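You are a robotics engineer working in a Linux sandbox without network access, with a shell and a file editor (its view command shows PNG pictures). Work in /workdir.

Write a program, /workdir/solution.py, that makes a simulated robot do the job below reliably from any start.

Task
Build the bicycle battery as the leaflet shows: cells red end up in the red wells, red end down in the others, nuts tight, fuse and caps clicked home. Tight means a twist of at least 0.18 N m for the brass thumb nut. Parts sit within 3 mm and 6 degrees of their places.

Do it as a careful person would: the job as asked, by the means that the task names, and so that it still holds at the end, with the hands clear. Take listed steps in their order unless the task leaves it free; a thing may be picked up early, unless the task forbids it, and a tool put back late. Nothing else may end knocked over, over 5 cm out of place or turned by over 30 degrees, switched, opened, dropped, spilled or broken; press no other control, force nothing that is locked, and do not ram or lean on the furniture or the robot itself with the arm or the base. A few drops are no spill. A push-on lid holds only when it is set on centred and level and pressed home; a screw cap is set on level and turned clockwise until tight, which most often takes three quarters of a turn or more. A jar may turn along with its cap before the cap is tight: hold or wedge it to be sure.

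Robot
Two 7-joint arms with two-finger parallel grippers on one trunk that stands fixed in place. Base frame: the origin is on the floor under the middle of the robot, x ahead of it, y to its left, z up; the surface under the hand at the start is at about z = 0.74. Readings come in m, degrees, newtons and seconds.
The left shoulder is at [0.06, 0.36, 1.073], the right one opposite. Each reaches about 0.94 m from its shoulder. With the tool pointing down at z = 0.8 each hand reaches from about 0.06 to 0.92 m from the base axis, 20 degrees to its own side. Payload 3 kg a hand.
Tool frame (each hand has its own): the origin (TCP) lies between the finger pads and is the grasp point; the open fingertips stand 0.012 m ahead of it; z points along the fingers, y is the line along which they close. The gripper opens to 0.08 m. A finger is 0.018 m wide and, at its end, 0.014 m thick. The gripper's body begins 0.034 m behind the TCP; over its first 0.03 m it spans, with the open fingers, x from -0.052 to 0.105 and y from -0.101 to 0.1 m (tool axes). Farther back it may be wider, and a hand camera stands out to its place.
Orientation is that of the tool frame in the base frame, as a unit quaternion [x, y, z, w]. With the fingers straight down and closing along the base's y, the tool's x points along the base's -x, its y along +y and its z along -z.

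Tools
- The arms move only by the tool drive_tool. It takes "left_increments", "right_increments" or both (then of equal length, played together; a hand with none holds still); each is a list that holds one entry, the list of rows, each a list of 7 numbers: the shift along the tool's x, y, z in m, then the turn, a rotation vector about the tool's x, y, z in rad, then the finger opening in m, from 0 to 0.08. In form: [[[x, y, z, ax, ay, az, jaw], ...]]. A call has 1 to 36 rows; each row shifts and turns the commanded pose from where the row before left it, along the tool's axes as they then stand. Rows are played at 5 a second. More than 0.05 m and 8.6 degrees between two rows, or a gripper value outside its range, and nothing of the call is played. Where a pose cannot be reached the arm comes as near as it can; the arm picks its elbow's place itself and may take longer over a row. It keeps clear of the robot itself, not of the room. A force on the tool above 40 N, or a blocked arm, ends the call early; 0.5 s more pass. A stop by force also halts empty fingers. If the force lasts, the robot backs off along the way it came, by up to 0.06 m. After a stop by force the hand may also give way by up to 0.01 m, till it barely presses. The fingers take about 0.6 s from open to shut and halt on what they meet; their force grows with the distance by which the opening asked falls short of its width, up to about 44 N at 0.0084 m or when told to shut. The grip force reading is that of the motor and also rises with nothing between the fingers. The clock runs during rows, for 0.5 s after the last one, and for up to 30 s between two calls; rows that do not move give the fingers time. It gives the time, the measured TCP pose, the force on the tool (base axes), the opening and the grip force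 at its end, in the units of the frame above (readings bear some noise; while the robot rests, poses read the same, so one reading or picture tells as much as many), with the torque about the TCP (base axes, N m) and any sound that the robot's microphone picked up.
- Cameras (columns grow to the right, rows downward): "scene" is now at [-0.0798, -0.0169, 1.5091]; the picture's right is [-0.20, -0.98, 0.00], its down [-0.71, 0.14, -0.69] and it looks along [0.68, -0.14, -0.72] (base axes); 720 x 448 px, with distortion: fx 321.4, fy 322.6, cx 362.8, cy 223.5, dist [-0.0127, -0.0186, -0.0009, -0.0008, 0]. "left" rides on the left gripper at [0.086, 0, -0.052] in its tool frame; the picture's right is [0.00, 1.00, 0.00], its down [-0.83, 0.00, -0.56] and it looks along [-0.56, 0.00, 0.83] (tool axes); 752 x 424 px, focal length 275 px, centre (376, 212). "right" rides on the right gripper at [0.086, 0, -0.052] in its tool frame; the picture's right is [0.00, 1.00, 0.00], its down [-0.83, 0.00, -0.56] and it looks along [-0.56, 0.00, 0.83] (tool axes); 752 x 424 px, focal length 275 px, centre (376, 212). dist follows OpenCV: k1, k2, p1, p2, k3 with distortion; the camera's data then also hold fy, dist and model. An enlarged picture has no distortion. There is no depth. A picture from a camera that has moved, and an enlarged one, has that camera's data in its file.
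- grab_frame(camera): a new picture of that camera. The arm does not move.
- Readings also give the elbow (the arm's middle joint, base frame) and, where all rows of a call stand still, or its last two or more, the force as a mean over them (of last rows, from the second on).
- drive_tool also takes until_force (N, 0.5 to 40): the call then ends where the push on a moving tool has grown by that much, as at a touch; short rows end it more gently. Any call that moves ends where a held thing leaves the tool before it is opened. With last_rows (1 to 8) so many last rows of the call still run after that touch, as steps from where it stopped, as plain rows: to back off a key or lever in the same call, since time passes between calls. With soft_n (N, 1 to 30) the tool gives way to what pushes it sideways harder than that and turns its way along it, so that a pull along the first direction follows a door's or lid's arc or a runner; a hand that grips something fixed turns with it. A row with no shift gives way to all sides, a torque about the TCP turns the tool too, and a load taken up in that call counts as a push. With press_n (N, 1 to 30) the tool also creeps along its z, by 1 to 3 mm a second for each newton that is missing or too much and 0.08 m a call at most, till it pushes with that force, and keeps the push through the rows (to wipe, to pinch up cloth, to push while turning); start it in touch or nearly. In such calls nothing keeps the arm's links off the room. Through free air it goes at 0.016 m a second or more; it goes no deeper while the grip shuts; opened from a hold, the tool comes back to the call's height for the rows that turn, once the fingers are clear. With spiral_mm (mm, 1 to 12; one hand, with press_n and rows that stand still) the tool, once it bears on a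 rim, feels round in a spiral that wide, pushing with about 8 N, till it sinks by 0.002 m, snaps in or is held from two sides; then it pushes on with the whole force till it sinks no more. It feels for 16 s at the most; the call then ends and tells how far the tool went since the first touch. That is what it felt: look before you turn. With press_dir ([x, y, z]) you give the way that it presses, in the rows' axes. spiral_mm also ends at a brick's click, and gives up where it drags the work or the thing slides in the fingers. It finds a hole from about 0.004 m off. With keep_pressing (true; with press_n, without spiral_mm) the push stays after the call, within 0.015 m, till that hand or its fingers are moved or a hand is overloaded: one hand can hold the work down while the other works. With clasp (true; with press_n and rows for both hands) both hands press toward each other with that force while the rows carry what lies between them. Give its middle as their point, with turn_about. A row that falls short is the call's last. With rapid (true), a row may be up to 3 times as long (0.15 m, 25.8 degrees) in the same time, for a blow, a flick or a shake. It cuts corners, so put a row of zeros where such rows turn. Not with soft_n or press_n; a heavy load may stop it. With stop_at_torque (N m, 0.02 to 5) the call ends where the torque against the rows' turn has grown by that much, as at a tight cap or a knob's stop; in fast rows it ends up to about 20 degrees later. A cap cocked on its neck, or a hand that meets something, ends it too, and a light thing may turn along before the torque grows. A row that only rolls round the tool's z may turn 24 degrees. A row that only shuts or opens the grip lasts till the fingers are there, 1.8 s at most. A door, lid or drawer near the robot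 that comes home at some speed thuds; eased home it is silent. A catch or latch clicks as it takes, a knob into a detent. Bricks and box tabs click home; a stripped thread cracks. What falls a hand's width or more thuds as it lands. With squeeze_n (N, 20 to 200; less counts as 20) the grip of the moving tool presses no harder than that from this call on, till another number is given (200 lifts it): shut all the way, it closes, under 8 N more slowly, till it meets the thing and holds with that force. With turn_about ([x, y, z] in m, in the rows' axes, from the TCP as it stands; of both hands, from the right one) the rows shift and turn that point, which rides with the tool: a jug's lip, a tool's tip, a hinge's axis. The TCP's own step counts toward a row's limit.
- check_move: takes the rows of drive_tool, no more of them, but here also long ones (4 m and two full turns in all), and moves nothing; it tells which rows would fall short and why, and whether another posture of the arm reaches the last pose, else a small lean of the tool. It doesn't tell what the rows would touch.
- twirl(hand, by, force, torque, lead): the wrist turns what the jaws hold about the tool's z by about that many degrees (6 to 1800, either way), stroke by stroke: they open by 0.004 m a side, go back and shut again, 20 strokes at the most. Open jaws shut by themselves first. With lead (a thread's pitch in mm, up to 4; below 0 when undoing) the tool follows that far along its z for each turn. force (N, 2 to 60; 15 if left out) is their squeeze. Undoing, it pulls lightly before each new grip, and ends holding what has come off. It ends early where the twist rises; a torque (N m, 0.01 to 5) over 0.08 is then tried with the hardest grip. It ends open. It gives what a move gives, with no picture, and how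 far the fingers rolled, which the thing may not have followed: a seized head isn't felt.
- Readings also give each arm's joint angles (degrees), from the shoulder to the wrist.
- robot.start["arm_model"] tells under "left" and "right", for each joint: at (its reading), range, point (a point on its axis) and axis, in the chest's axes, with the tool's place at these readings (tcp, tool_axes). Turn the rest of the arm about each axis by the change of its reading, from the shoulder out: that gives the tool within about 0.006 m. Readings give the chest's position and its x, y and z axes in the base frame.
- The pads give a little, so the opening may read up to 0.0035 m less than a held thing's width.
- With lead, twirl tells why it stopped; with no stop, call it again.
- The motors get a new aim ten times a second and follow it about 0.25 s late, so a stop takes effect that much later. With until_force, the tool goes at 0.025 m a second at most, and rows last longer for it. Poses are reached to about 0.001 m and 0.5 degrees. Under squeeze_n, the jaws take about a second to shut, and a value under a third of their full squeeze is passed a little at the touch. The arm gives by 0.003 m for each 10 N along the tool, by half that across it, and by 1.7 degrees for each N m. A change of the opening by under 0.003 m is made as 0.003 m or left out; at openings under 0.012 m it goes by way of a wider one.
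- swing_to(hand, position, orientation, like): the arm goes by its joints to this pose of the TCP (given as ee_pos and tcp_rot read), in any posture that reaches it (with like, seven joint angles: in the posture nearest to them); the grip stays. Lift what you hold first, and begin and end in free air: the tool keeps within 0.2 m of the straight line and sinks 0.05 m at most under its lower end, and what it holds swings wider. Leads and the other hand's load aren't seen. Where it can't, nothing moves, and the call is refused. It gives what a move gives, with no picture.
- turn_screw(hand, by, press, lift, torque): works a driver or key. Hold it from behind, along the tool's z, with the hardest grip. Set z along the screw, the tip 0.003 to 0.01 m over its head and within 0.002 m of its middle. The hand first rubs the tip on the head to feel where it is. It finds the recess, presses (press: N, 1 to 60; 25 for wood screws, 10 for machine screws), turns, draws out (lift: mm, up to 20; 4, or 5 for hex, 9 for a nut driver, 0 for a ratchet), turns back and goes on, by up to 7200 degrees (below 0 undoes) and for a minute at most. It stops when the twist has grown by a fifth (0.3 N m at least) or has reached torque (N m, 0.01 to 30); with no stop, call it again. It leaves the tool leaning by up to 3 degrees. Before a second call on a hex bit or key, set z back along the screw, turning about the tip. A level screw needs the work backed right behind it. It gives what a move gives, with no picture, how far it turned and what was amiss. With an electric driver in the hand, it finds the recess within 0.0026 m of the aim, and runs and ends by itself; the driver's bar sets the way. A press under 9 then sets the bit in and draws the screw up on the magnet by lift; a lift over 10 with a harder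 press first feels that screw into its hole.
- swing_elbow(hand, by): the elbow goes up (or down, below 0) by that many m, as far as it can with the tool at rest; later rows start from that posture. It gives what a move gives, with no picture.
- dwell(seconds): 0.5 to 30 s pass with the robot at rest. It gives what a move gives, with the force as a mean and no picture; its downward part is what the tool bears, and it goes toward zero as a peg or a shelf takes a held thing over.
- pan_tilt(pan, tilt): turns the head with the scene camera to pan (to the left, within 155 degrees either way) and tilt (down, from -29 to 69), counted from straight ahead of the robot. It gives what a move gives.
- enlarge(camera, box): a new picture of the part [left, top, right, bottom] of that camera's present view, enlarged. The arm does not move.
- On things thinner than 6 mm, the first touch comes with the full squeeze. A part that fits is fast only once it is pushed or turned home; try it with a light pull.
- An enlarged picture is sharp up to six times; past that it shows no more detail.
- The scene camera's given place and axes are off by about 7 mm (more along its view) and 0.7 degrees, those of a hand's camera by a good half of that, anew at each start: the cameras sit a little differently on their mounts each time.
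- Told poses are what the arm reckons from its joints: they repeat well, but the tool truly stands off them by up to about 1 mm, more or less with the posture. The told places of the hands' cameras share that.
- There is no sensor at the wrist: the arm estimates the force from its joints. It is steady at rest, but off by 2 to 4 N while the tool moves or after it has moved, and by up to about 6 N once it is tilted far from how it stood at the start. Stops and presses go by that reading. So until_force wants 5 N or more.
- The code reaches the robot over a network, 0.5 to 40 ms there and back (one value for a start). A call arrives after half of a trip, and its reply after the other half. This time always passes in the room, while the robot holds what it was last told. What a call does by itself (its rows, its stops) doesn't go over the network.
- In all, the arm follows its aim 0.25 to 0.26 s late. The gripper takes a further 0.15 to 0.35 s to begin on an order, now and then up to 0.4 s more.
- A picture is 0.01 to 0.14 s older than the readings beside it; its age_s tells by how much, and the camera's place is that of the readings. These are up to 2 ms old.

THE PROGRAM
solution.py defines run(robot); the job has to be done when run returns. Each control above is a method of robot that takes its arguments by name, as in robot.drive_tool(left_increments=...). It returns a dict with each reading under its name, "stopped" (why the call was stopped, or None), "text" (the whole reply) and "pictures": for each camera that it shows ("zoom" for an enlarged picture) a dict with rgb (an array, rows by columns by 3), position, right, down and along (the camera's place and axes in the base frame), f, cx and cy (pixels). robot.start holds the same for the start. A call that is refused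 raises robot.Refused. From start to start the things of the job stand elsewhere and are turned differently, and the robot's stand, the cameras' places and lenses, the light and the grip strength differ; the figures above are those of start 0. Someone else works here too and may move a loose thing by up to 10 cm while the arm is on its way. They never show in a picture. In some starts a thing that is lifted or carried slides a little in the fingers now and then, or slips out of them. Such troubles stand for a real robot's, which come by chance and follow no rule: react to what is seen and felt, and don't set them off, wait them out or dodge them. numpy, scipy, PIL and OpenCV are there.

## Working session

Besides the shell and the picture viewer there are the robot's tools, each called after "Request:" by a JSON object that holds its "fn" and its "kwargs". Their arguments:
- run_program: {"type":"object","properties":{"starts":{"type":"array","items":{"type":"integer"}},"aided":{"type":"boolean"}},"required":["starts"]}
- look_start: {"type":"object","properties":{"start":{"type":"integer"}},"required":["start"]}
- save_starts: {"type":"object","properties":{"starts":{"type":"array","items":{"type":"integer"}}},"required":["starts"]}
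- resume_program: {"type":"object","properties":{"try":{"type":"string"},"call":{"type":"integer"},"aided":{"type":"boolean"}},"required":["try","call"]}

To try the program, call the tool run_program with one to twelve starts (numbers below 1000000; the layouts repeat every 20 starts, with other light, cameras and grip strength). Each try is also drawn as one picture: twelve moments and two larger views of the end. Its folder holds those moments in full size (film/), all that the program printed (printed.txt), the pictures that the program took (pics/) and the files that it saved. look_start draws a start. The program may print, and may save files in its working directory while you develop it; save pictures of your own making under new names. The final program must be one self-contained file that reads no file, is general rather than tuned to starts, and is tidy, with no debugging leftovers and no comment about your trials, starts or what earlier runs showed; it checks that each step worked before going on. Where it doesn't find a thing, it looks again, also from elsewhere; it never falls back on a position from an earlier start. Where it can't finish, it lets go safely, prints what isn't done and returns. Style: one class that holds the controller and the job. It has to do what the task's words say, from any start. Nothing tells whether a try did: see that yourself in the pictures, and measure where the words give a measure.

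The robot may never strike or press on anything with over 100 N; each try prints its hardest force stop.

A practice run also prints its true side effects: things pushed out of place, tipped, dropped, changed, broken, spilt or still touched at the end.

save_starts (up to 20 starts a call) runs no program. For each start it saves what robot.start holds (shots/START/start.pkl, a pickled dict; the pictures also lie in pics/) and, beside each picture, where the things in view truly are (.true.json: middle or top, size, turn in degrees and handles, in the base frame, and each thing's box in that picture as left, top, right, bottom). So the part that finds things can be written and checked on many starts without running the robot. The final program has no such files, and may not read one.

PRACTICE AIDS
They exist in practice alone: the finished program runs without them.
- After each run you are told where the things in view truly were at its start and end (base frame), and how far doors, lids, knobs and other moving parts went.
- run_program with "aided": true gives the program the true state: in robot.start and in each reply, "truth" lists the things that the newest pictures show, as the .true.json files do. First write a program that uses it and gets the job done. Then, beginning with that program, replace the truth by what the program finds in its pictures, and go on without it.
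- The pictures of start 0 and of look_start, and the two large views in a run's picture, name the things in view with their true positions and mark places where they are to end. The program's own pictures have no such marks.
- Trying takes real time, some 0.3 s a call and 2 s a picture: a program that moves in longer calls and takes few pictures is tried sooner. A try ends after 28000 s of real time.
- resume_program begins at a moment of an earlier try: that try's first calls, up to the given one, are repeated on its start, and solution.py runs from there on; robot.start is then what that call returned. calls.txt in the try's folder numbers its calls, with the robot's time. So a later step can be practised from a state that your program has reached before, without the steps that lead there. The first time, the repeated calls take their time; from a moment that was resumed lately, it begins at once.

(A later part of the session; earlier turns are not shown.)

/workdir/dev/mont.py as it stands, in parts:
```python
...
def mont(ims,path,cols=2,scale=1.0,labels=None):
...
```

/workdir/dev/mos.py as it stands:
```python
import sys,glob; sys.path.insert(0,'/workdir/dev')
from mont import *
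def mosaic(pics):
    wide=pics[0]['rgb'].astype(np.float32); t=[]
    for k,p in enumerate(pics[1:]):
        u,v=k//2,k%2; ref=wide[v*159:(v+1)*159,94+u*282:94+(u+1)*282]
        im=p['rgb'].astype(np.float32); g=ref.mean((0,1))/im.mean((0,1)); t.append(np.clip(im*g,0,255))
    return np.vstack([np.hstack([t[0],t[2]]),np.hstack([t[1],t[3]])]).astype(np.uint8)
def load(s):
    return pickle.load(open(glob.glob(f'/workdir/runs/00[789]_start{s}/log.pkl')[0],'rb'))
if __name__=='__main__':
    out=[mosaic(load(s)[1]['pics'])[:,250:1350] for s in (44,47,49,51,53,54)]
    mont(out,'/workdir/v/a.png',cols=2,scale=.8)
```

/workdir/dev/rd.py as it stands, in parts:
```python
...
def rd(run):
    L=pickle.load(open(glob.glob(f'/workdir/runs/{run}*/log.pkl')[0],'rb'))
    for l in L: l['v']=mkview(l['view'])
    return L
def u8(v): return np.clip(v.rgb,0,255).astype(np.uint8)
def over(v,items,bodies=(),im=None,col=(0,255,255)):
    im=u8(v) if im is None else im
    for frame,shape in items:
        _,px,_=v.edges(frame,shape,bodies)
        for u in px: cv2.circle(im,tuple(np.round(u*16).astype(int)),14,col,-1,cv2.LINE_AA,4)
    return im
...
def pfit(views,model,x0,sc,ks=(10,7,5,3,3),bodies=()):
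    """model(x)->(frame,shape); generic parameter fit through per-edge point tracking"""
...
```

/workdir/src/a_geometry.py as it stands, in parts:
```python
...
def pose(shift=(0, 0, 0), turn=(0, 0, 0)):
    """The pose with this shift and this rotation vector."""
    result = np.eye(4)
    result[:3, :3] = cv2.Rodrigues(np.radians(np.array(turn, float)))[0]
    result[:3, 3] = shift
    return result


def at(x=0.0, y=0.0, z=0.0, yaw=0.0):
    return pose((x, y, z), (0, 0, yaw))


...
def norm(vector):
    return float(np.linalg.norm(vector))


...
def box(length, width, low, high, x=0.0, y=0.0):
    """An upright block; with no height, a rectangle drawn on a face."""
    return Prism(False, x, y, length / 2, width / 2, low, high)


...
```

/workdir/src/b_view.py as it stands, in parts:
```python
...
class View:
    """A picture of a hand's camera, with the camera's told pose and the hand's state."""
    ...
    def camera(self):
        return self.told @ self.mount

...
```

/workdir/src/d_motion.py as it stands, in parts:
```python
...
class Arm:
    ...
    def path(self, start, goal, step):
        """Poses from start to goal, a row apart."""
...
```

```bash
cd /workdir; cat dev/x3.py dev/x4.py dev/x5.py dev/x6.py dev/mont.py; ls runs; cat runs/015*/printed.txt; tail -40 runs/015*/calls.txt; ls runs/015*
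```

```text
def run(robot):
    s=Dev(robot); h='right'; s.mount[h]=M0; base=B0
    s.move('left',at(400,520,1150)@downward(0))
    stud=carry(base,(STUD_X,0,122)); print(stud)
    for x,y in ((0,60),(28,60),(0,95),(-38,0),(-48,0),(40,0),(50,0),(60,0),(70,0),(80,0),(90,0),(100,0),(80,18)):
        T=downward(-30); T[:3,3]=stud-T[:3,:3]@(x,y,0); T[2,3]=862-22
        s.move(h,up(s,h,880),hi(T,880),T,jaw=0,step=20); 
        ok=s.move(h,at(z=-45)@T,step=3,until_force=5); print((x,y),'touch' if not ok else 'free',round(862-s.tcp(h)[2,3],1),s.force(h)); notes(s)
    stack=[]
    for guess,e in ((at(449,-154,740),1),(at(599,142,740),-1)):
        held=pick(s,h,'spacer',guess,at(z=39)@downward(20),(3,3,.3,.1,.1,.01),36)
        W=base@at(e*STUD_X,0,30,105)
        base=peek(s,h,base,stack,held,'spacer',at(z=125)@W@inv(held))
        W=base@at(e*STUD_X,0,30,105)
        s.move(h,at(z=96)@W@inv(held),step=15); s.say('above',h); s.keep('above',s.close_up(h,corners(at(z=85)@W,SHAPE['spacer'])))
        s.move(h,at(z=23)@W@inv(held),step=5,until_force=6); s.say('in',h); notes(s)
        s.move(h,jaw=26,rest=2); notes(s); s.move(h,up(s,h)); stack.append((W,SHAPE['spacer']))
    s.keep('wide',s.picture(h))
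    held=pick(s,h,'holder',at(473,-426,753,-13)@pose(turn=(0,-9,0)),at(z=13.5)@downward(0,8),(3,3,3,3,3,3),70,hover=90)
    base=peek(s,h,base,stack,held,'holder',base@at(0,70,150,180)@inv(held))
    W=base@at(0,0,66,180)
    s.move(h,at(z=80)@W@inv(held),at(z=60)@W@inv(held),step=15); s.say('above',h); s.keep('above',s.picture(h))
    s.move(h,at(z=4)@W@inv(held),step=5,until_force=6); s.say('in',h); notes(s)
    s.move(h,jaw=64,rest=2); notes(s); s.move(h,up(s,h)); stack.append((W,SHAPE['holder'])); s.keep('after',s.picture(h))
    held=pick(s,h,'board',at(593,-454,757,76),at(z=13.5)@downward(0,0),(3,3,3,3,3,3),64,hover=90)
    base=peek(s,h,base,stack,held,'board',base@at(0,70,150,180)@inv(held))
    W=base@at(0,0,78,180)
    s.move(h,at(z=68)@W@inv(held),at(z=48)@W@inv(held),step=15); s.say('above',h); s.keep('above',s.picture(h))
    s.move(h,at(z=2)@W@inv(held),step=5,until_force=6); s.say('in',h); notes(s)
    s.move(h,jaw=60,rest=2); notes(s); s.move(h,up(s,h)); stack.append((W,SHAPE['board'])); s.keep('after',s.picture(h))
    print(twist(base))
    s.save()
def run(robot):
    s=mkdev(robot); h='right'; s.mount[h]=M0; base=at(638.1,-199,740,-105.3); FS=SHAPE['fuse']
    F=flat(549,-280,-125); grip=inv(F)@at(549,-280,753)@downward(55)
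    s.move(h,up(s,h,1000)); t=s.reading['time_s']; s.swing(h,at(500,-300,1000)@downward(0)); print('swing',s.reading['time_s']-t,s.reading['right_joint angles']); notes(s)
    held=pick(s,h,'fuse',F,grip,(3,.3,3,.2,4,.2),36)
    F=flat(430,-70,180)
    G=F@inv(held); s.move(h,hi(G),at(z=10)@G); s.move(h,at(z=.5)@G,step=3); s.say('set',h); s.move(h,jaw=36,rest=2); s.move(h,up(s,h,900))
    grip=inv(F)@at(430+1.5+2.1,-70,740+14.85+.5)@downward(0,45)
    held=pick(s,h,'fuse',F,grip,(3,.3,3,.2,4,.2),36,z=900)
    print('held',twist(inv(held)),'planned',twist(grip))
    board=base@at(z=78)
    best=max((s.arm[h].solve([board@at(z=30,yaw=y)@inv(held)])[1][0],y) for y in(0,180)); print(best); y=180
    opts=[(s.arm[h].solve([board@at(z=30,yaw=y)@inv(held)]),y,(board@at(z=30,yaw=y)@inv(held)@LENS)[:3,3]) for y in(0,180)]; print(opts)
    y=min(opts,key=lambda o:o[2][0])[1]
    G=board@at(z=9.4,yaw=y)@inv(held)
    s.move(h,up(s,h,1020)); t=s.reading['time_s']; s.swing(h,at(z=170)@G); print('swing',s.reading['time_s']-t,s.reading['right_joint angles']); notes(s)
    for dz in (70,25):
        s.move(h,at(z=dz)@G,step=25); s.say('peek',h)
        v=s.keep('peek',s.picture(h),kind='board')
        r=fit([v],SHAPE['board'],board,(2,2,.5,.2,.2,1),2,bodies=[(v.tcp@held,FS)]); print('  board',twist(inv(board)@r.pose),r[1:]); s.log[-1]['pose']=r.pose
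        v=s.keep('held',s.close_up(h,np.r_[corners(v.tcp@held,FS),corners(board,SHAPE['board'][1:2])],6),kind='fuse')
        q=fit([v],FS,v.tcp@held,(1,1,1,2,2,2),1.5); print('  slip',twist(inv(held)@inv(v.tcp)@q.pose),q[1:]); s.log[-1]['pose']=q.pose
        if dz==70: board=r.pose; G=board@at(z=9.4,yaw=y)@inv(held)
    s.move(h,at(z=9)@G,step=5); s.settle(h,at(z=9)@G); s.say('above',h); s.keep('above',s.close_up(h,corners(board@at(z=9),FS),8))
    for dz in (5,3,1.5,0,-1.5):
        ok=s.move(h,at(z=dz)@G,step=1,until_force=6); s.say('in %g'%dz,h); notes(s); s.keep('in',s.close_up(h,corners(board@at(z=9),FS),8))
        if not ok: break
    s.move(h,jaw=30,rest=2); notes(s); s.keep('open',s.close_up(h,corners(board@at(z=9),FS),8))
    s.move(h,at(z=170)@G)
    s.swing(h,board@at(z=170)@downward(180))
    s.move(h,board@at(z=80)@downward(180),jaw=0); s.keep('look',s.close_up(h,corners(board@at(z=9),FS),8))
    P=board@at(z=9.4+19+12)@downward(180)
    s.move(h,at(z=8)@P,step=15); s.say('pre',h)
    ok=s.move(h,at(z=-8)@P,step=1,until_force=8); s.say('touch',h); notes(s)
    ok=s.move(h,at(z=-14)@P,step=1,until_force=22); s.say('press',h); notes(s)
    s.move(h,at(z=40)@P);  s.keep('look',s.close_up(h,corners(board@at(z=9),FS),8))
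    s.move(h,at(z=100)@P)
    s.save()
def run(robot):
    s=mkdev(robot); h='right'; s.mount[h]=M1; base=at(638.1,-198.5,740,-105.3)
    stack=[(base@at(z=66),SHAPE['holder']),(base@at(z=78),SHAPE['board'])]
    held=pick(s,h,'cover',at(771,-215,740,70),at(z=101)@downward(0),(3,3,.5,.2,.2,3),78,hover=90,z=1000,squeeze=40)
    W=base@at(0,0,6,180); G=W@inv(held)
    s.move(h,at(z=150)@base@at(y=-170)@inv(base)@G); s.say('peek',h)
    v=s.keep('peek',s.close_up(h,corners(base,SHAPE['base']),5),kind='board')
    r=fit([v],SHAPE['board'],base@at(z=78),(2,2,.5,.2,.2,1),3,bodies=[(v.tcp@held,SHAPE['cover'])]); print('  board',twist(inv(base)@r.pose),r[1:]); s.log[-1]['pose']=r.pose
    base=r.pose@at(z=-78); base=at(*base[:2,3],740,yaw_of(base))
    W=base@at(0,0,6,180); G=W@inv(held)
    s.move(h,at(z=150)@G,at(z=95)@G,step=25); s.settle(h,at(z=90)@G); s.say('above',h); s.keep('above',s.picture(h))
    for dz in (60,30,15,-3):
        ok=s.move(h,at(z=dz)@G,step=5,until_force=7); s.say('in %g'%dz,h); notes(s)
        if not ok: break
    s.keep('in',s.picture(h))
    s.move(h,jaw=74,rest=2); notes(s); s.move(h,at(z=80)@G)
    v=s.keep('after',s.close_up(h,corners(W,SHAPE['cover']),5),kind='cover')
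    r=fit([v],SHAPE['cover'],W,(2,2,5,1,1,1),3); print('  cover',twist(inv(W)@r.pose),r[1:]); s.log[-1]['pose']=r.pose
    # nut
    held=pick(s,h,'nut',at(455,52,740),at(z=13.5)@downward(20),(4,4,.3,.1,.1,.01),44,reach=6,z=930); print('held',twist(inv(held)))
    N=base@at(STUD_X,0,112,105); G=N@inv(held)
    s.move(h,hi(G,930),at(z=45)@G); s.say('peek',h)
    v=s.keep('peek',s.close_up(h,corners(N,SHAPE['nut']),25),kind='stud'); SHAPE['stud']=[rod(3.95,0,9),rod(3,10,10),box(176,60,-106,0,-STUD_X)]
    r=fit([v],SHAPE['stud'],base@at(STUD_X,0,112),(2,2,1,.2,.2,.5),3,bodies=[(v.tcp@held,SHAPE['nut'])]); print('  stud',twist(inv(base)@r.pose),r[1:]); s.log[-1]['pose']=r.pose
    N=at(*r.pose[:2,3],852,0); G=N@inv(held)
    s.move(h,at(z=14)@G,step=10); s.settle(h,at(z=13)@G); s.say('above',h); s.keep('above',s.close_up(h,corners(N,SHAPE['nut']),15))
    ok=s.move(h,at(z=0)@G,step=2,until_force=6); s.say('touch',h); notes(s); s.keep('touch',s.close_up(h,corners(N,SHAPE['nut']),15))
    s.save()
def run(robot):
    s=mkdev(robot); h='right'; s.mount[h]=M1; base=at(637.8,-199,740,-105.5); s.jaw[h]=0
    held=inv(at(z=12.85)@downward(20))
    s.move(h,at(z=35)@s.tcp(h),step=10)
    v=s.keep('held',s.close_up(h,corners(s.tcp(h)@held,SHAPE['nut']),6),kind='nut')
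    r=fit([v],SHAPE['nut'],v.tcp@held,(1.5,1.5,.2,.3,.3,.01),3); held=inv(v.tcp)@r.pose; print('held',twist(held),r[1:]); s.log[-1]['pose']=r.pose
    N=base@at(STUD_X,0,115)
    v=s.keep('peek',s.close_up(h,corners(N,SHAPE['nut']),25),kind='cover'); sh=[p._replace(low=p.low+8,high=p.high+8) for p in SHAPE['cover']]+STUDS
    r=fit([v],sh,base,(2,2,.5,.1,.1,.5),3,bodies=[(v.tcp@held,SHAPE['nut'])]); print('  base',twist(inv(base)@r.pose),r[1:]); s.log[-1]['pose']=r.pose@at(z=8); base=r.pose
    N=at(*carry(base,(STUD_X,0,115)),0); G=N@inv(held)
    s.move(h,at(z=11)@G,step=10); s.settle(h,at(z=10)@G); s.say('above',h); s.keep('above',s.close_up(h,corners(N,SHAPE['nut']),15))
    ok=s.move(h,at(z=0)@G,step=1,until_force=6); s.say('touch',h); notes(s); s.keep('touch',s.close_up(h,corners(N,SHAPE['nut']),15))
    print(s.reading['right_joint angles'])
    for i in range(3):
        t=time.time()
        s.reading.update(robot.twirl(hand=h,by=1080,force=15,torque=.25,lead=1.25)); s.say('twirl',h); notes(s); print(yaw_of(s.tcp(h)),s.reading['right_joint angles'],time.time()-t,[k for k in s.reading if not k.startswith(('left','right'))])
        s.keep('twirl',s.close_up(h,corners(N,SHAPE['nut']),25))
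        if 'twist' in s.reading['text']: break
    s.jaw[h]=s.opening(h)
    s.move(h,at(z=60)@s.tcp(h),jaw=40)
    v=s.keep('after',s.close_up(h,corners(N,SHAPE['nut']),25),kind='nut')
    r=fit([v],sh,base,(3,3,.5,.1,.1,3),4,bodies=[(N,SHAPE['nut'])]); print('  base',twist(inv(base)@r.pose),r[1:]); base=r.pose
    N=at(*carry(base,(STUD_X,0,115)),0)
    r=fit([v],SHAPE['nut'],N,(.2,.2,4,.1,.1,.01),4); print('  nut',twist(inv(N)@r.pose),r[1:]); s.log[-1]['pose']=r.pose
    # cap
    held=pick(s,h,'cap',at(554.9,-104,740),at(z=14)@downward(75-90),(4,4,.3,.1,.1,.01),36,reach=5,z=930); print('held',twist(held))
    N=at(*carry(base,(-POST_X,0,115)),0); G=N@inv(held)
    s.move(h,hi(G,930),at(z=45)@G); s.say('peek',h)
    v=s.keep('peek',s.close_up(h,corners(N,SHAPE['nut']),25),kind='cover')
    r=fit([v],sh,base,(2,2,.5,.1,.1,.5),3,bodies=[(v.tcp@held,SHAPE['cap'])]); print('  base',twist(inv(base)@r.pose),r[1:]); s.log[-1]['pose']=r.pose@at(z=8); base=r.pose
    N=at(*carry(base,(-POST_X,0,115)),0); G=N@inv(held)
    s.move(h,at(z=11)@G,step=10); s.settle(h,at(z=10)@G); s.say('above',h); s.keep('above',s.close_up(h,corners(N,SHAPE['nut']),15))
    for f in (6,12,20,30):
        ok=s.move(h,at(z=-12)@G,step=1,until_force=f); s.goal=G; s.say('press %d'%f,h); notes(s); s.keep('press',s.close_up(h,corners(N,SHAPE['nut']),15))
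        if 'heard' in s.reading['text']: break
    s.move(h,jaw=36,rest=2); s.move(h,at(z=60)@G)
    v=s.keep('after',s.close_up(h,corners(N,SHAPE['nut']),25),kind='cap')
    r=fit([v],SHAPE['cap'],N,(.2,.2,4,.1,.1,.01),4); print('  cap',twist(inv(N)@r.pose),r[1:]); s.log[-1]['pose']=r.pose
    s.save()
import sys,numpy as np,cv2,pickle
def mont(ims,path,cols=2,scale=1.0,labels=None):
    ims=[cv2.resize(i,None,fx=scale,fy=scale,interpolation=cv2.INTER_AREA if scale<1 else cv2.INTER_CUBIC) if scale!=1 else i for i in ims]
    h=max(i.shape[0] for i in ims); w=max(i.shape[1] for i in ims)
    rows=(len(ims)+cols-1)//cols
    W=np.zeros((rows*h,cols*w,3),np.uint8)
    for k,i in enumerate(ims):
        if i.ndim==2: i=np.dstack([i]*3)
        y,x=(k//cols)*h,(k%cols)*w
        W[y:y+i.shape[0],x:x+i.shape[1]]=i
        if labels: cv2.putText(W,str(labels[k]),(x+4,y+16),0,.55,(255,255,0),1,cv2.LINE_AA)
    cv2.imwrite(path,W[...,::-1])
002_start0
003_start0
004_start0
005_start0
006_start5
007_start25
007_start33
007_start35
007_start37
008_start40
008_start41
008_start42
008_start43
008_start44
008_start45
008_start46
008_start47
008_start48
008_start49
009_start50
009_start51
009_start52
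009_start53
009_start54
009_start55
009_start56
009_start57
009_start58
009_start59
010_start0
011_start0
012_start0
013_start0
014_start0
015_start0
held [  -3.32    0.29   12.98   31.22 -177.05   -0.16] (0.6126126126126126, 111)
  base [-0.11 -0.96 -0.26  0.02  0.01 -0.11] (0.21153846153846154, 260)
[272.5] above p=[ 613.6 -271.7  878.1] err=[-0.27 -0.35  0.4 ] rot=[-0.08 -0.26 -0.04] F=[-0.4  0.2  0.7] jaw=22.8 gf=28.0
[274.9] touch p=[ 613.5 -271.8  874.2] err=[-0.37 -0.45  6.5 ] rot=[-0.08 -0.26 -0.04] F=[ 0.  -0.5  1.1] jaw=22.8 gf=28.4
   >> ["stopped in row 9 (right hand): the force on the tool changed by as much as was asked; the commanded pose now lies on the row's line, as far along as the tool got"]
[13.9, 19.0, -4.8, 125.5, 3.2, 35.2, -13.3]
[338.9] twirl p=[ 609.5 -276.   875.3] err=[-4.37 -4.65  7.6 ] rot=[ -0.38  -0.45 151.33] F=[-0.3 -1.   0.2] jaw=35.8 gf=0.0
   >> ['fingers rolled: 1050.0', 'strokes: 7']
-131.33191223778854 [56.2, 27.0, -47.2, 125.0, 31.3, 39.7, 118.7] 164.9478418827057 ['stopped', 'text', 'time_s', 'chest position', 'chest axes', 'head pan, tilt', '2.85 times; it has an f, cx and cy of its own', 'pictures', 'arm_model', 'stopped in row 9 (right hand)', 'fingers rolled', 'strokes']
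[401.5] twirl p=[ 607.3 -276.9  871.7] err=[-6.57 -5.55  4.  ] rot=[ -0.19   0.22 152.2 ] F=[-0.5 -1.   0.3] jaw=35.8 gf=0.0
   >> ['fingers rolled: 900.0', 'strokes: 6']
-132.20279446024585 [55.8, 27.2, -46.9, 125.3, 32.0, 39.6, 118.9] 172.3800413608551 ['stopped', 'text', 'time_s', 'chest position', 'chest axes', 'head pan, tilt', '2.85 times; it has an f, cx and cy of its own', 'pictures', 'arm_model', 'stopped in row 9 (right hand)', 'fingers rolled', 'strokes']
[462.6] twirl p=[ 607.7 -280.3  870.2] err=[-6.17 -8.95  2.5 ] rot=[ -0.13  -0.36 -28.67] F=[-0.1 -1.1  0.1] jaw=0.0 gf=0.0
   >> ['fingers rolled: 415.0', 'strokes: 6', 'stopped: the grip shut on nothing']
48.66960179682575 [17.8, 18.8, -9.4, 127.0, 6.0, 34.1, -44.7] 146.78044176101685 ['stopped', 'text', 'time_s', 'chest position', 'chest axes', 'head pan, tilt', '2.85 times; it has an f, cx and cy of its own', 'pictures', 'arm_model', 'stopped in row 9 (right hand)', 'fingers rolled', 'strokes']
  base [-1.56  0.51  0.08  0.   -0.01  0.47] (0.052132701421800945, 211)
  nut [ 0.03 -0.03 -2.74 -0.    0.   -0.  ] (0.09473684210526316, 95)
[467.4] hover cap p=[ 555.5 -104.   823.3] err=[ 0.6  0.  -0.7] rot=[0.24 0.08 0.06] F=[-0.6 -0.7  0.4] jaw=36.0 gf=0.1
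  fit [ 0.65  0.72  0.18  0.01 -0.02  0.  ] (0.9520958083832335, 167)
[470.2] down p=[ 554.8 -102.7  753.6] err=[-0.74  0.58 -0.58] rot=[ 0.24 -0.01  0.06] F=[-0.8 -0.4  0.1] jaw=36.0 gf=0.1
[472.2] shut p=[ 554.8 -102.7  753.6] err=[0. 0. 0.] rot=[-0.   -0.   -0.47] F=[-0.4 -0.5  0.1] jaw=18.7 gf=26.4
[475.0] lifted p=[ 554.9 -104.2  929.8] err=[-0.64 -0.92 -0.2 ] rot=[-0.02 -0.21  0.06] F=[-0.6 -0.3 -0.4] jaw=18.7 gf=26.9
  slip [ 0.05  0.29 -0.15 -0.07  0.17 -0.  ] (0.8272727272727273, 110)
held [  -0.84   -0.02   13.58  -22.84 -178.4     0.24]
[476.5] peek p=[ 642.5 -177.   913. ] err=[ 0.08 -0.27 -0.4 ] rot=[-0.26  0.06  0.34] F=[-0.1 -0.2  0.7] jaw=18.7 gf=26.2
  base [-0.94 -0.69 -0.03  0.    0.   -0.16] (0.008032128514056224, 249)
[480.3] above p=[ 642.1 -175.5  878.2] err=[ 0.05  0.16 -0.18] rot=[-0.03  0.04  0.23] F=[ 0.3 -0.7  0.5] jaw=18.7 gf=26.3
[485.5] press 6 p=[ 642.1 -175.4  856.8] err=[  0.05   0.26 -11.58] rot=[-0.03  0.04  0.23] F=[-0.5 -0.3  0.9] jaw=18.7 gf=26.4
[486.4] press 12 p=[ 641.9 -176.3  855.5] err=[ -0.15  -0.64 -12.88] rot=[-0.03  0.03 -0.23] F=[0.  0.  1.2] jaw=18.7 gf=26.3
[487.5] press 20 p=[ 642.  -175.1  856.8] err=[ -0.05   0.56 -11.58] rot=[-0.03  0.03 -0.23] F=[ 0.4 -0.4  0.5] jaw=18.7 gf=26.2
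[488.5] press 30 p=[ 641.9 -176.3  856.5] err=[ -0.15  -0.64 -11.88] rot=[-0.03  0.04  0.23] F=[ 0.5 -0.6  0.3] jaw=18.7 gf=26.9
  cap [ 0.  0.  0.  0. -0.  0.] (0.0, 112)
185 269.2 s drive_tool
186 270.3 s drive_tool
187 271.4 s drive_tool
188 272.5 s drive_tool
189 272.5 s enlarge
190 274.9 s drive_tool
191 274.9 s enlarge
192 338.9 s twirl
193 338.9 s enlarge
194 401.5 s twirl
195 401.5 s enlarge
196 462.6 s twirl
197 462.6 s enlarge
198 463.8 s drive_tool
199 463.8 s enlarge
200 467.4 s drive_tool
201 467.4 s enlarge
202 468.3 s drive_tool
203 470.2 s drive_tool
204 472.2 s drive_tool
205 473.5 s drive_tool
206 475.0 s drive_tool
207 475.0 s enlarge
208 476.5 s drive_tool
209 476.6 s enlarge
210 478.1 s drive_tool
211 479.2 s drive_tool
212 480.3 s drive_tool
213 480.4 s enlarge
214 485.5 s drive_tool
215 485.5 s enlarge
216 486.4 s drive_tool
217 486.4 s enlarge
218 487.5 s drive_tool
219 487.6 s enlarge
220 488.5 s drive_tool
221 488.5 s enlarge
222 489.8 s drive_tool
223 490.9 s drive_tool
224 490.9 s enlarge
calls.txt
film
film.png
log.pkl
pics
printed.txt
solution.py
```

```bash
cd /workdir; cat dev/e5.py dev/lib0.py dev/col.py; cat > /tmp/a.py <<'E'
import sys; sys.path.insert(0,'/workdir/dev')
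from mos import *
out=[]
for s in (40,49):
    L=load(s); out+=[mosaic(L[0]['pics']),mosaic(L[1]['pics'])]
print(out[0].shape, L[0].keys(), L[0]['pics'][1].keys(), L[2].keys())
print(L[2]['arm_model']['right']['range'],L[2]['arm_model']['left']['range'])
mont(out,'/workdir/v/a.png',cols=2,scale=.66)
E
python3 /tmp/a.py
```

```text
def run(robot):
    b=B(robot); t0=time.time()
    rows={}
    for h,y in (("left",.18),("right",-.24)):
        R=down(0,21); p=np.array([.56,y,1.32])-R@np.array([.086,0,-.052])
        rows[h]=b.rows(h,p,R)
    n=max(map(len,rows.values()))+1
    for h in rows: rows[h]+= [[0,0,0,0,0,0,.08]]*(n-len(rows[h]))
    b.r={**b.r,**robot.drive_tool(left_increments=[rows['left']],right_increments=[rows['right']])}
    t1=time.time()
    for h in rows:
        pics=[robot.grab_frame(camera=h)['pictures'][h]]
        for u in (0,1):
            for v in (0,1):
                pics.append(robot.enlarge(camera=h,box=[94+u*282,v*159,94+(u+1)*282,(v+1)*159])['pictures']['zoom'])
        b.log.append(dict(hand=h,pics=pics,pose=b.pose(h),q=b.r[h+'_joint angles']))
    b.log.append({k:v for k,v in robot.start.items() if k!='pictures'})
    b.save()
import math, pickle, time
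import numpy as np, cv2
from scipy.spatial.transform import Rotation as Rot, Slerp
np.set_printoptions(precision=4, suppress=True, linewidth=160)
def down(yaw=0, pitch=0):
    return (Rot.from_euler('z',yaw,degrees=True)*Rot.from_quat([0,1,0,0])*Rot.from_euler('y',pitch,degrees=True)).as_matrix()
class B:
    def __init__(s, robot):
        s.robot=robot; s.r=robot.start; s.jaw={'left':.08,'right':.08}; s.log=[]
    def pose(s,h):
        return np.array(s.r[h+'_ee_pos']), Rot.from_quat(s.r[h+'_tcp_rot']).as_matrix()
    def rows(s,h,p1,R1,jaw=None,step=.04,turn=8):
        p0,R0=s.pose(h); p1=np.array(p1,float)
        if R1 is None: R1=R0
        if jaw is not None: s.jaw[h]=jaw
        rv=Rot.from_matrix(R0.T@R1).as_rotvec()
        n=max(1,math.ceil(np.linalg.norm(p1-p0)/step),math.ceil(np.degrees(np.linalg.norm(rv))/turn))
        out=[];R=R0
        for i in range(n):
            out.append([*map(float,R.T@(p1-p0)/n),*map(float,rv/n),s.jaw[h]]); R=R@Rot.from_rotvec(rv/n).as_matrix()
        return out
    def drive(s,h,rows,**k):
        t=time.time()
        for i in range(0,len(rows),36):
            r=s.robot.drive_tool(**{h+'_increments':[rows[i:i+36]]},**k); s.r={**s.r,**r}
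            if r['stopped']: print('STOP',r['stopped']); break
        s.last=r
        return r
    def go(s,h,p,R=None,jaw=None,step=.04,turn=8,**k):
        return s.drive(h,s.rows(h,p,R,jaw,step,turn),**k)
    def view(s,h,target,dist,yaw=0,pitch=0,jaw=None):
        R=down(yaw,pitch); c=np.array(target)-dist*(R@np.array([-.56,0,.83]))
        p=c-R@np.array([.086,0,-.052]); r=s.go(h,p,R,jaw); 
        print('view',h,p,'err',(s.pose(h)[0]-p)*1000, np.degrees(Rot.from_matrix(R.T@s.pose(h)[1]).as_rotvec()), list(r.get('pictures',{})))
    def zoom(s,h,target,half,tag):
        p,R=s.pose(h); c=p+R@np.array([.086,0,-.052]); v=R.T@(np.array(target)-c)
        z=v@[-.56,0,.83]; u=376+275*v[1]/z; w=212+275*(v@[-.83,0,-.56])/z; a=275*half/z; b=a*424/752
        box=[int(max(0,u-a)),int(max(0,w-b)),int(min(752,u+a)),int(min(424,w+b))]
        r=s.robot.enlarge(camera=h,box=box); pic=r['pictures']['zoom']
        print(tag,box,pic['rgb'].shape,pic['f'])
        s.log.append(dict(tag=tag,hand=h,pic=pic,p=p,R=R,q=s.r[h+'_joint angles']))
        return pic
    def save(s):
        pickle.dump(s.log,open('log.pkl','wb'))
from mos import *
import json,os
from geo import camof,proj,Rz
np.set_printoptions(precision=0,suppress=True,linewidth=200)
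S={}
for s in range(40,60):
    L=load(s); T={}
    for c in ('scene','left','right'):
        p=f'/workdir/shots/{s-40}/pics/000_{c}.true.json'
        if os.path.exists(p):
            for t in json.load(open(p))['things']: T[(t['name'],tuple(t['centre']))]=t
    for l in L[:2]:
        im=mosaic(l['pics']); hsv=cv2.cvtColor(im.astype(np.float32)/255,cv2.COLOR_RGB2HSV)
        m=(hsv[...,0]>80)&(hsv[...,0]<175)&(hsv[...,1]>.15)&(hsv[...,2]>.15)
        med=np.median(im[m],0); S.setdefault('table med',[]).append(med)
        im2=np.clip(im*(np.array([80,115,88])/med),0,255).astype(np.float32); hsv=cv2.cvtColor(im2/255,cv2.COLOR_RGB2HSV)*[1,100,100]
        tb=hsv[m]; S.setdefault('table lo',[]).append(np.percentile(tb,2,0)); S.setdefault('table hi',[]).append(np.percentile(tb,98,0))
        c=camof(l['pics'][1])
        def samp(tag,P):
            u=proj(c,np.array(P)); 
            if 5<u[0]<1499 and 5<u[1]<760:
                v=np.median(hsv[int(u[1])-1:int(u[1])+2,int(u[0])-1:int(u[0])+2].reshape(-1,3),0); v[0]=(v[0]+60)%360-60; S.setdefault(tag,[]).append(v)
        for t in T.values():
            ce=np.array(t['centre']); R=Rz(np.radians(t['yaw']))
            if t['name']=='cell holder':
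                for a in(-1,1):
                    for b in(-1,1): samp('holder',ce+R@[a*.073,b*.015,.006])
            if t['name']=='contact board':
                for a in(-1,1):
                    for b in(-1,1): samp('board',ce+R@[a*.068,b*.012,.0])
            if t['name']=='battery cover':
                for a in(-1,1): samp('cover',ce+R@[a*.047,0,.049])
            if t['name']=='battery base':
                for a in(-1,1):
                    for b in(-1,1): samp('base',ce+R@[a*.074,b*.015,-.031])
            if t['name']=='lithium cell': samp('cell',ce+[0,0,-.01])
for k,v in S.items(): print(k,len(v),*np.percentile(v,[0,10,25,50,75,90,100],0))
(848, 1504, 3) dict_keys(['hand', 'pics', 'pose', 'q']) dict_keys(['position', 'right', 'down', 'along', 'f', 'cx', 'cy', 'age_s', 'rgb']) dict_keys(['stopped', 'text', 'time_s', 'left_ee_pos', 'left_tcp_rot', 'left_contact_force', 'left_ft_torque', 'left_gripper_width', 'left_gripper_force', 'left_joint angles', 'left_elbow', 'right_ee_pos', 'right_tcp_rot', 'right_contact_force', 'right_ft_torque', 'right_gripper_width', 'right_gripper_force', 'right_joint angles', 'right_elbow', 'chest position', 'chest axes', 'head pan, tilt', 'arm_model'])
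[[-164.0, 164.0], [-99.0, 99.0], [-164.0, 164.0], [6.0, 174.0], [-164.0, 164.0], [-33.0, 179.0], [-209.0, 119.0]] [[-164.0, 164.0], [-99.0, 99.0], [-164.0, 164.0], [6.0, 174.0], [-164.0, 164.0], [-33.0, 179.0], [-209.0, 119.0]]
```

View /workdir/v/a.png

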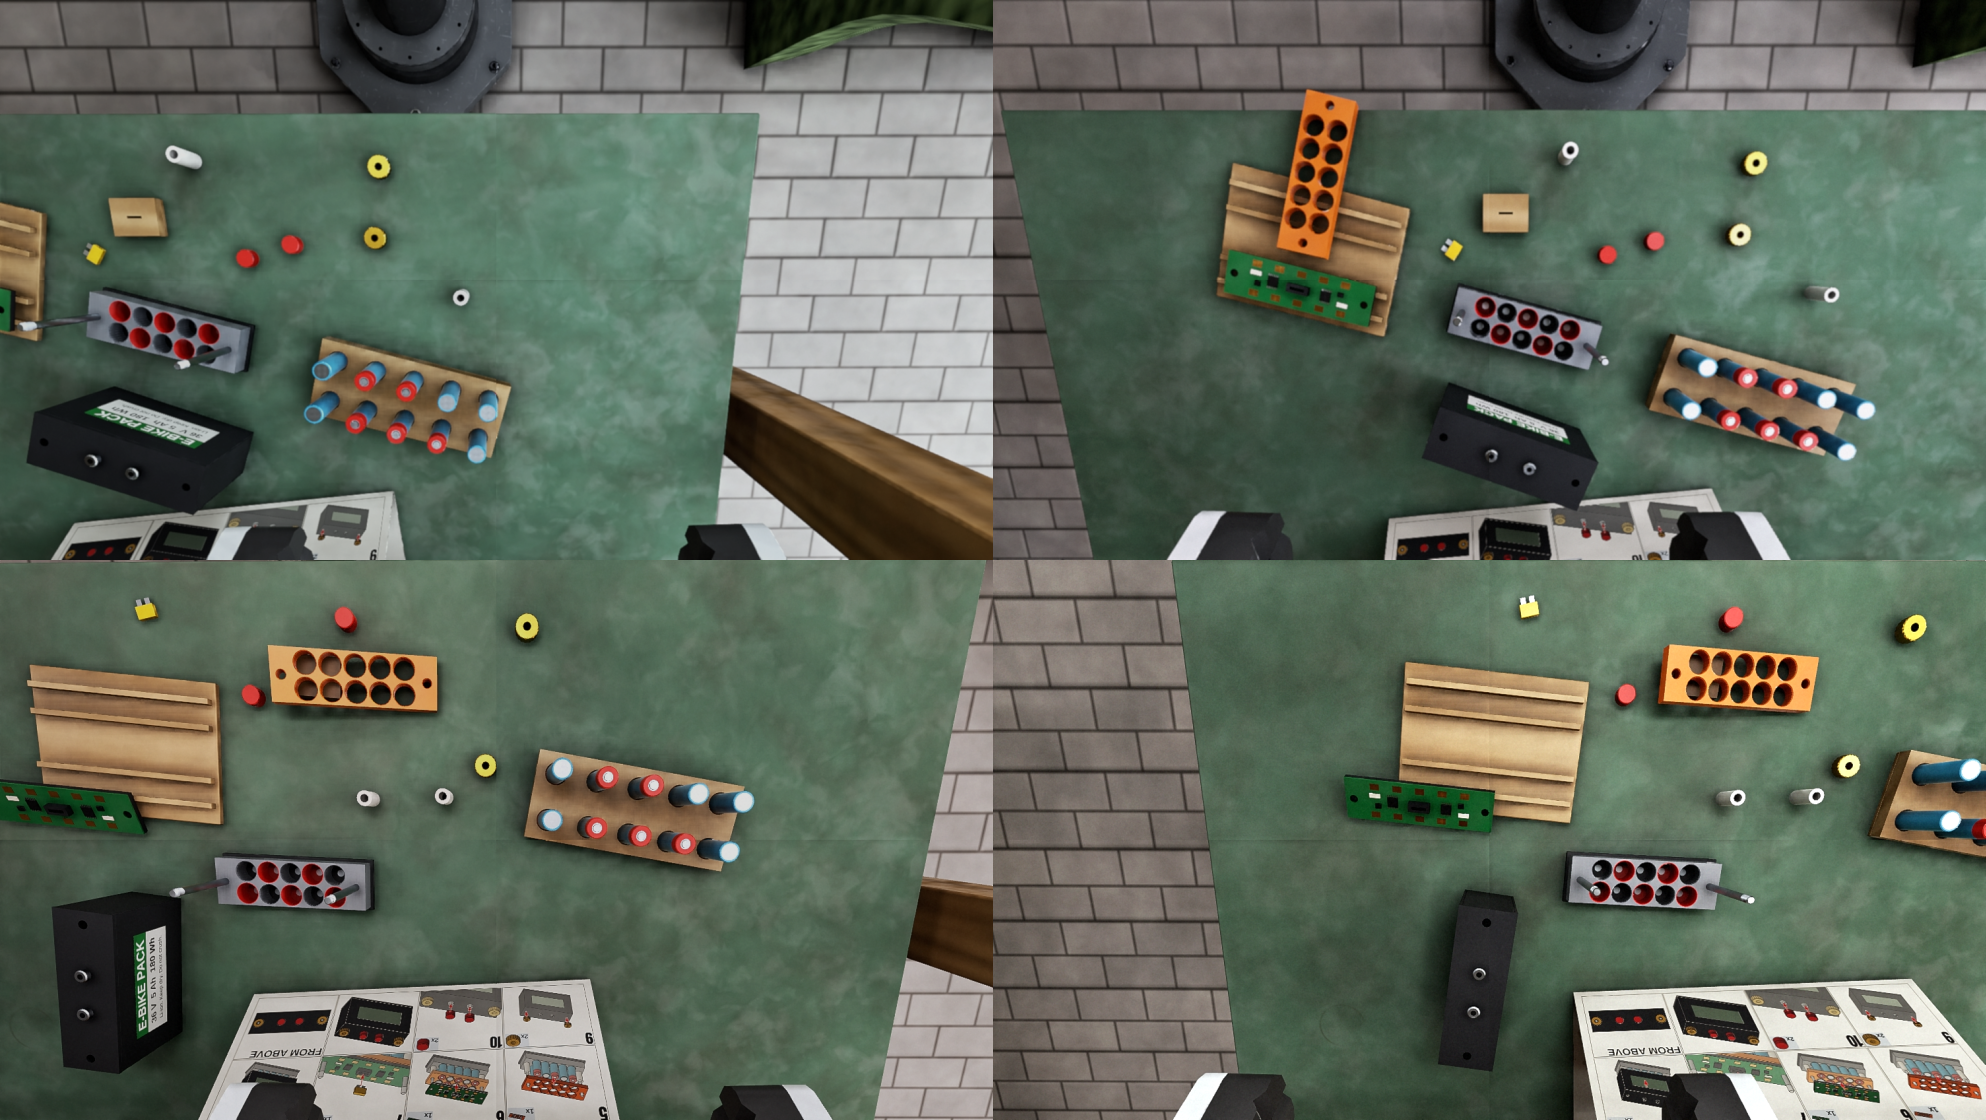

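```bash
cd /workdir; cat > /tmp/a.py <<'E'
import json,glob,numpy as np
for s in range(20):
    T={}
    for p in glob.glob(f'/workdir/shots/{s}/pics/*.true.json'):
        for t in json.load(open(p))['things']: T[(t['name'],tuple(t['centre']))]=t
    print(s,sorted({(t['name'][-7:],round(t['centre'][2]*1000)) for t in T.values()}))
print(list(T.values())[:1]); print(json.load(open('/workdir/shots/0/pics/000_scene.true.json'))['things'][:2])
import sys; sys.path.insert(0,'/workdir/dev')
from mos import *
out=[cv2.imread(f'/workdir/shots/{s}/pics/000_scene.png')[...,::-1] for s in (0,3,9,12,16,18)]
mont(out,'/workdir/v/a.png',cols=3,scale=.9)
E
python3 /tmp/a.py
```

```text
0 [(' holder', 759), ('er tube', 758), ('ry base', 801), ('t board', 765), ('um cell', 780), ('y cover', 797)]
1 [(' holder', 763), ('er tube', 758), ('ry base', 801), ('t board', 765), ('um cell', 780), ('y cover', 797)]
2 [(' holder', 758), ('er tube', 758), ('ry base', 801), ('t board', 765), ('um cell', 780), ('y cover', 797)]
3 [(' holder', 761), ('er tube', 758), ('ry base', 801), ('t board', 765), ('um cell', 780), ('y cover', 797)]
4 [(' holder', 751), ('er tube', 758), ('ry base', 801), ('t board', 765), ('um cell', 780), ('y cover', 797)]
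5 []
6 [(' holder', 746), ('er tube', 758), ('ry base', 801), ('t board', 762), ('um cell', 780), ('y cover', 797)]
7 [(' holder', 763), ('er tube', 758), ('ry base', 801), ('t board', 754), ('um cell', 780), ('y cover', 797)]
8 [(' holder', 763), ('er tube', 758), ('ry base', 801), ('t board', 758), ('um cell', 780), ('y cover', 797)]
9 [(' holder', 758), ('er tube', 758), ('ry base', 801), ('t board', 758), ('um cell', 780), ('y cover', 797)]
10 [(' holder', 762), ('er tube', 758), ('ry base', 801), ('t board', 748), ('um cell', 780), ('y cover', 797)]
11 [(' holder', 759), ('er tube', 758), ('ry base', 801), ('t board', 758), ('um cell', 780), ('y cover', 797)]
12 [(' holder', 746), ('er tube', 758), ('ry base', 801), ('t board', 765), ('um cell', 780), ('y cover', 797)]
13 []
14 [(' holder', 759), ('er tube', 758), ('ry base', 801), ('t board', 765), ('um cell', 780), ('y cover', 797)]
15 []
16 [(' holder', 763), ('er tube', 758), ('ry base', 801), ('t board', 752), ('um cell', 780), ('y cover', 797)]
17 []
18 [(' holder', 759), ('er tube', 758), ('ry base', 801), ('t board', 765), ('um cell', 780), ('y cover', 797)]
19 [(' holder', 746), ('er tube', 758), ('ry base', 801), ('t board', 765), ('um cell', 780), ('y cover', 797)]
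[{'name': 'battery base', 'centre': [0.549, -0.014, 0.801], 'size': [0.176, 0.06, 0.122], 'yaw': 89.0, 'tilt': 0, 'foot_top_z': [0.74, 0.862], 'box': [0, 77, 235, 158]}]
[{'name': 'battery base', 'centre': [0.638, -0.197, 0.801], 'size': [0.176, 0.06, 0.122], 'yaw': -105.0, 'tilt': 0, 'foot_top_z': [0.74, 0.862], 'box': [345, 193, 399, 229]}, {'name': 'lithium cell', 'centre': [0.685, 0.04, 0.78], 'size': [0.021, 0.021, 0.07], 'yaw': -105.0, 'tilt': 0, 'foot_top_z': [0.745, 0.815], 'box': [293, 205, 302, 222]}]
```

View /workdir/v/a.png

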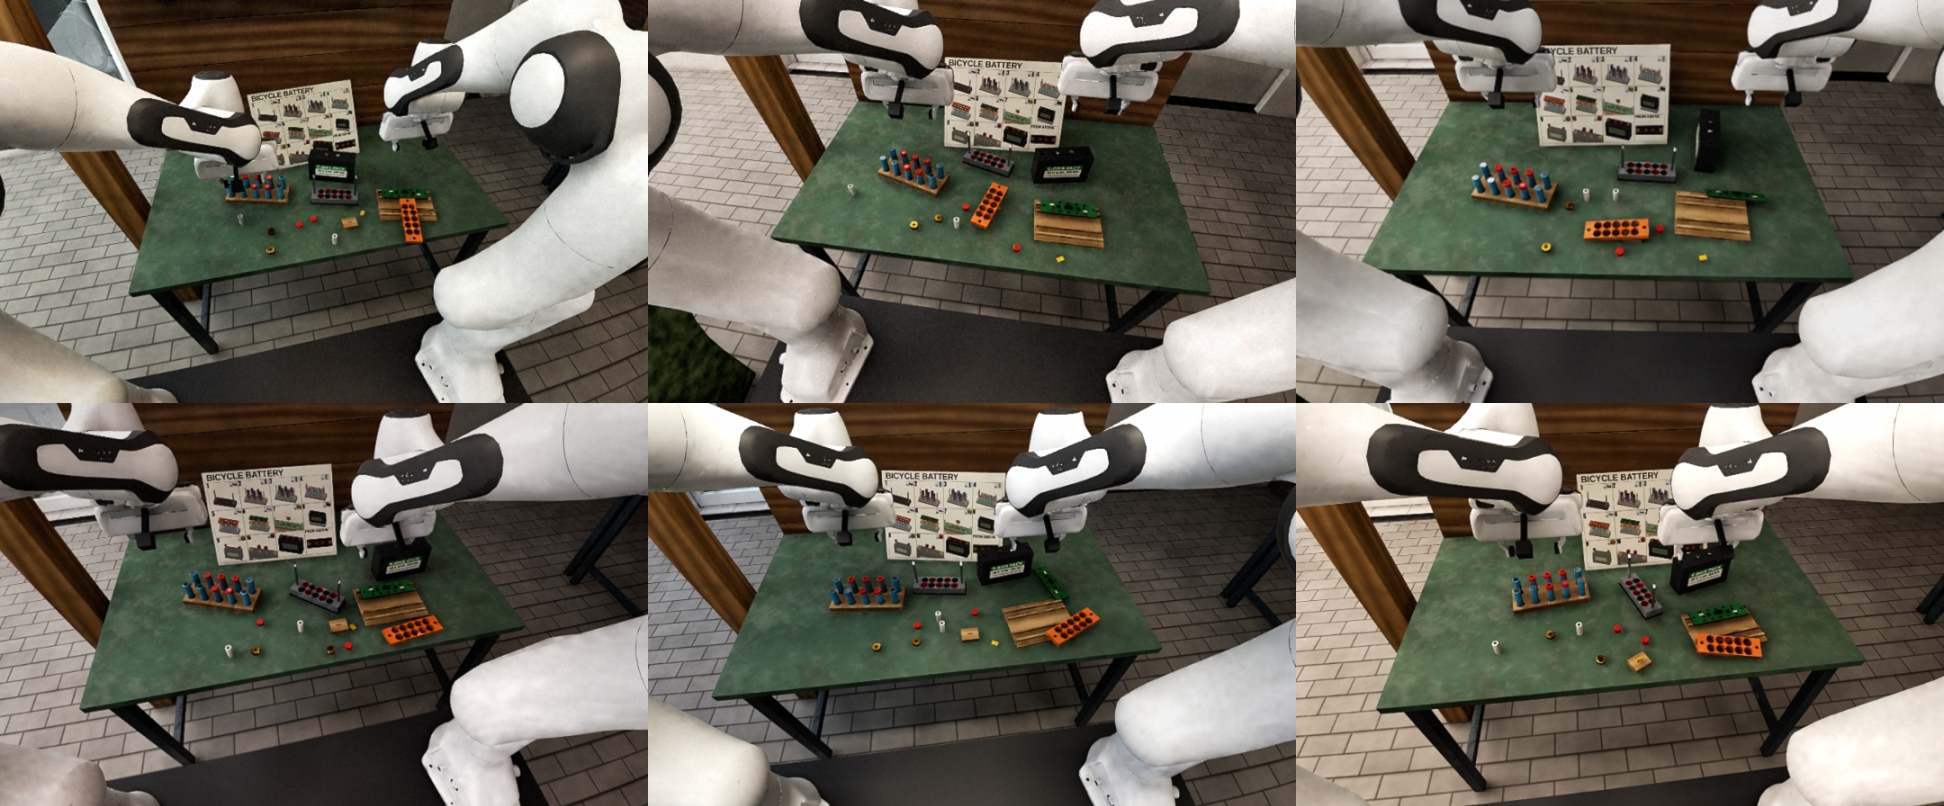

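```bash
cd /workdir; cat > dev/sv.py <<'E'
exec(open('/workdir/dev/rd.py').read())
from mos import load, mosaic
import json,os
def sweeps(s):
    out=[]
    for l in load(s)[:2]:
        T=np.eye(4); T[:3,3]=1000*l['pose'][0]; T[:3,:3]=l['pose'][1]
        out.append([View(p,l['hand'],T,80,np.eye(4)) for p in l['pics']])
    return out
def mosview(s,k):
    l=load(s)[k]; T=np.eye(4); T[:3,3]=1000*l['pose'][0]; T[:3,:3]=l['pose'][1]
    p=dict(l['pics'][1]); p['rgb']=mosaic(l['pics']); return View(p,l['hand'],T,80,np.eye(4))
def ray(v,u):
    d=v.camera[:3,:3]@np.r_[(np.array(u,float)-v.centre)/v.f,1]; return v.camera[:3,3],d
def onz(v,u,z):
    c,d=ray(v,u); return c+d*(z-c[2])/d[2]
def truth(s):
    T={}
    for p in glob.glob(f'/workdir/shots/{s%20}/pics/*.true.json'):
        for t in json.load(open(p))['things']: T[(t['name'],tuple(t['centre']))]=t
    return list(T.values())
E
cat > /tmp/a.py <<'E'
exec(open('/workdir/dev/sv.py').read())
v=[mosview(49,0),mosview(49,1)]
P=lambda x,y,k:((x-993*k)/.66,(y-560)/.66)
print(onz(v[0],P(254,993,0),740),onz(v[0],P(590,979,0),740),onz(v[1],P(1574,992,1),740),onz(v[1],P(1912,979,1),740))
a,b=onz(v[0],P(254,993,0),740),onz(v[0],P(590,979,0),740); m=(a+b)/2; yaw=math.degrees(math.atan2(*(a-b)[1::-1])); print(yaw,norm(a-b))
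def model(x): return at(x[0],x[1],740,x[2])@pose(turn=(x[3],0,0)),[box(x[4],250,0,0,0,125)]
for t in (20,30,40,50,60):
    x=pfit(v,model,[m[0],m[1],yaw,t,norm(a-b)],[10,10,3,10,10],ks=(20,14,10,7,5,3))
ims=[]
for w in v:
    im=u8(w)
    for t,c in ((30,(255,0,0)),(45,(0,255,255)),(60,(255,0,255))): im=over(w,[model([m[0],m[1],yaw,t,norm(a-b)])],im=im,col=c)
    ims.append(im)
for k in (0,1):
    w=sweeps(49)[k][0]; im=u8(w)
    for t,c in ((30,(255,0,0)),(45,(0,255,255)),(60,(255,0,255))): im=over(w,[model([m[0],m[1],yaw,t,norm(a-b)])],im=im,col=c)
    ims.append(cv2.resize(im,None,fx=2,fy=2))
mont(ims,'v/a.png',cols=2,scale=.6)
E
python3 /tmp/a.py
```

```text
[ 776.68 -127.78  740.  ] [758.22 297.11 740.  ] [ 773.06 -134.02  740.  ] [753.26 289.41 740.  ]
-87.51276658257706 425.29079117157045
n 146 med 0.27 [767.77  86.94 -87.31  17.39 430.56]
n 156 med 0.29 [767.73  87.73 -87.32  30.13 425.74]
n 170 med 0.27 [767.96  82.65 -87.29  53.83 431.16]
n 172 med 0.27 [768.    82.09 -87.26  56.93 430.95]
n 172 med 0.26 [768.01  82.06 -87.27  57.   430.96]
```

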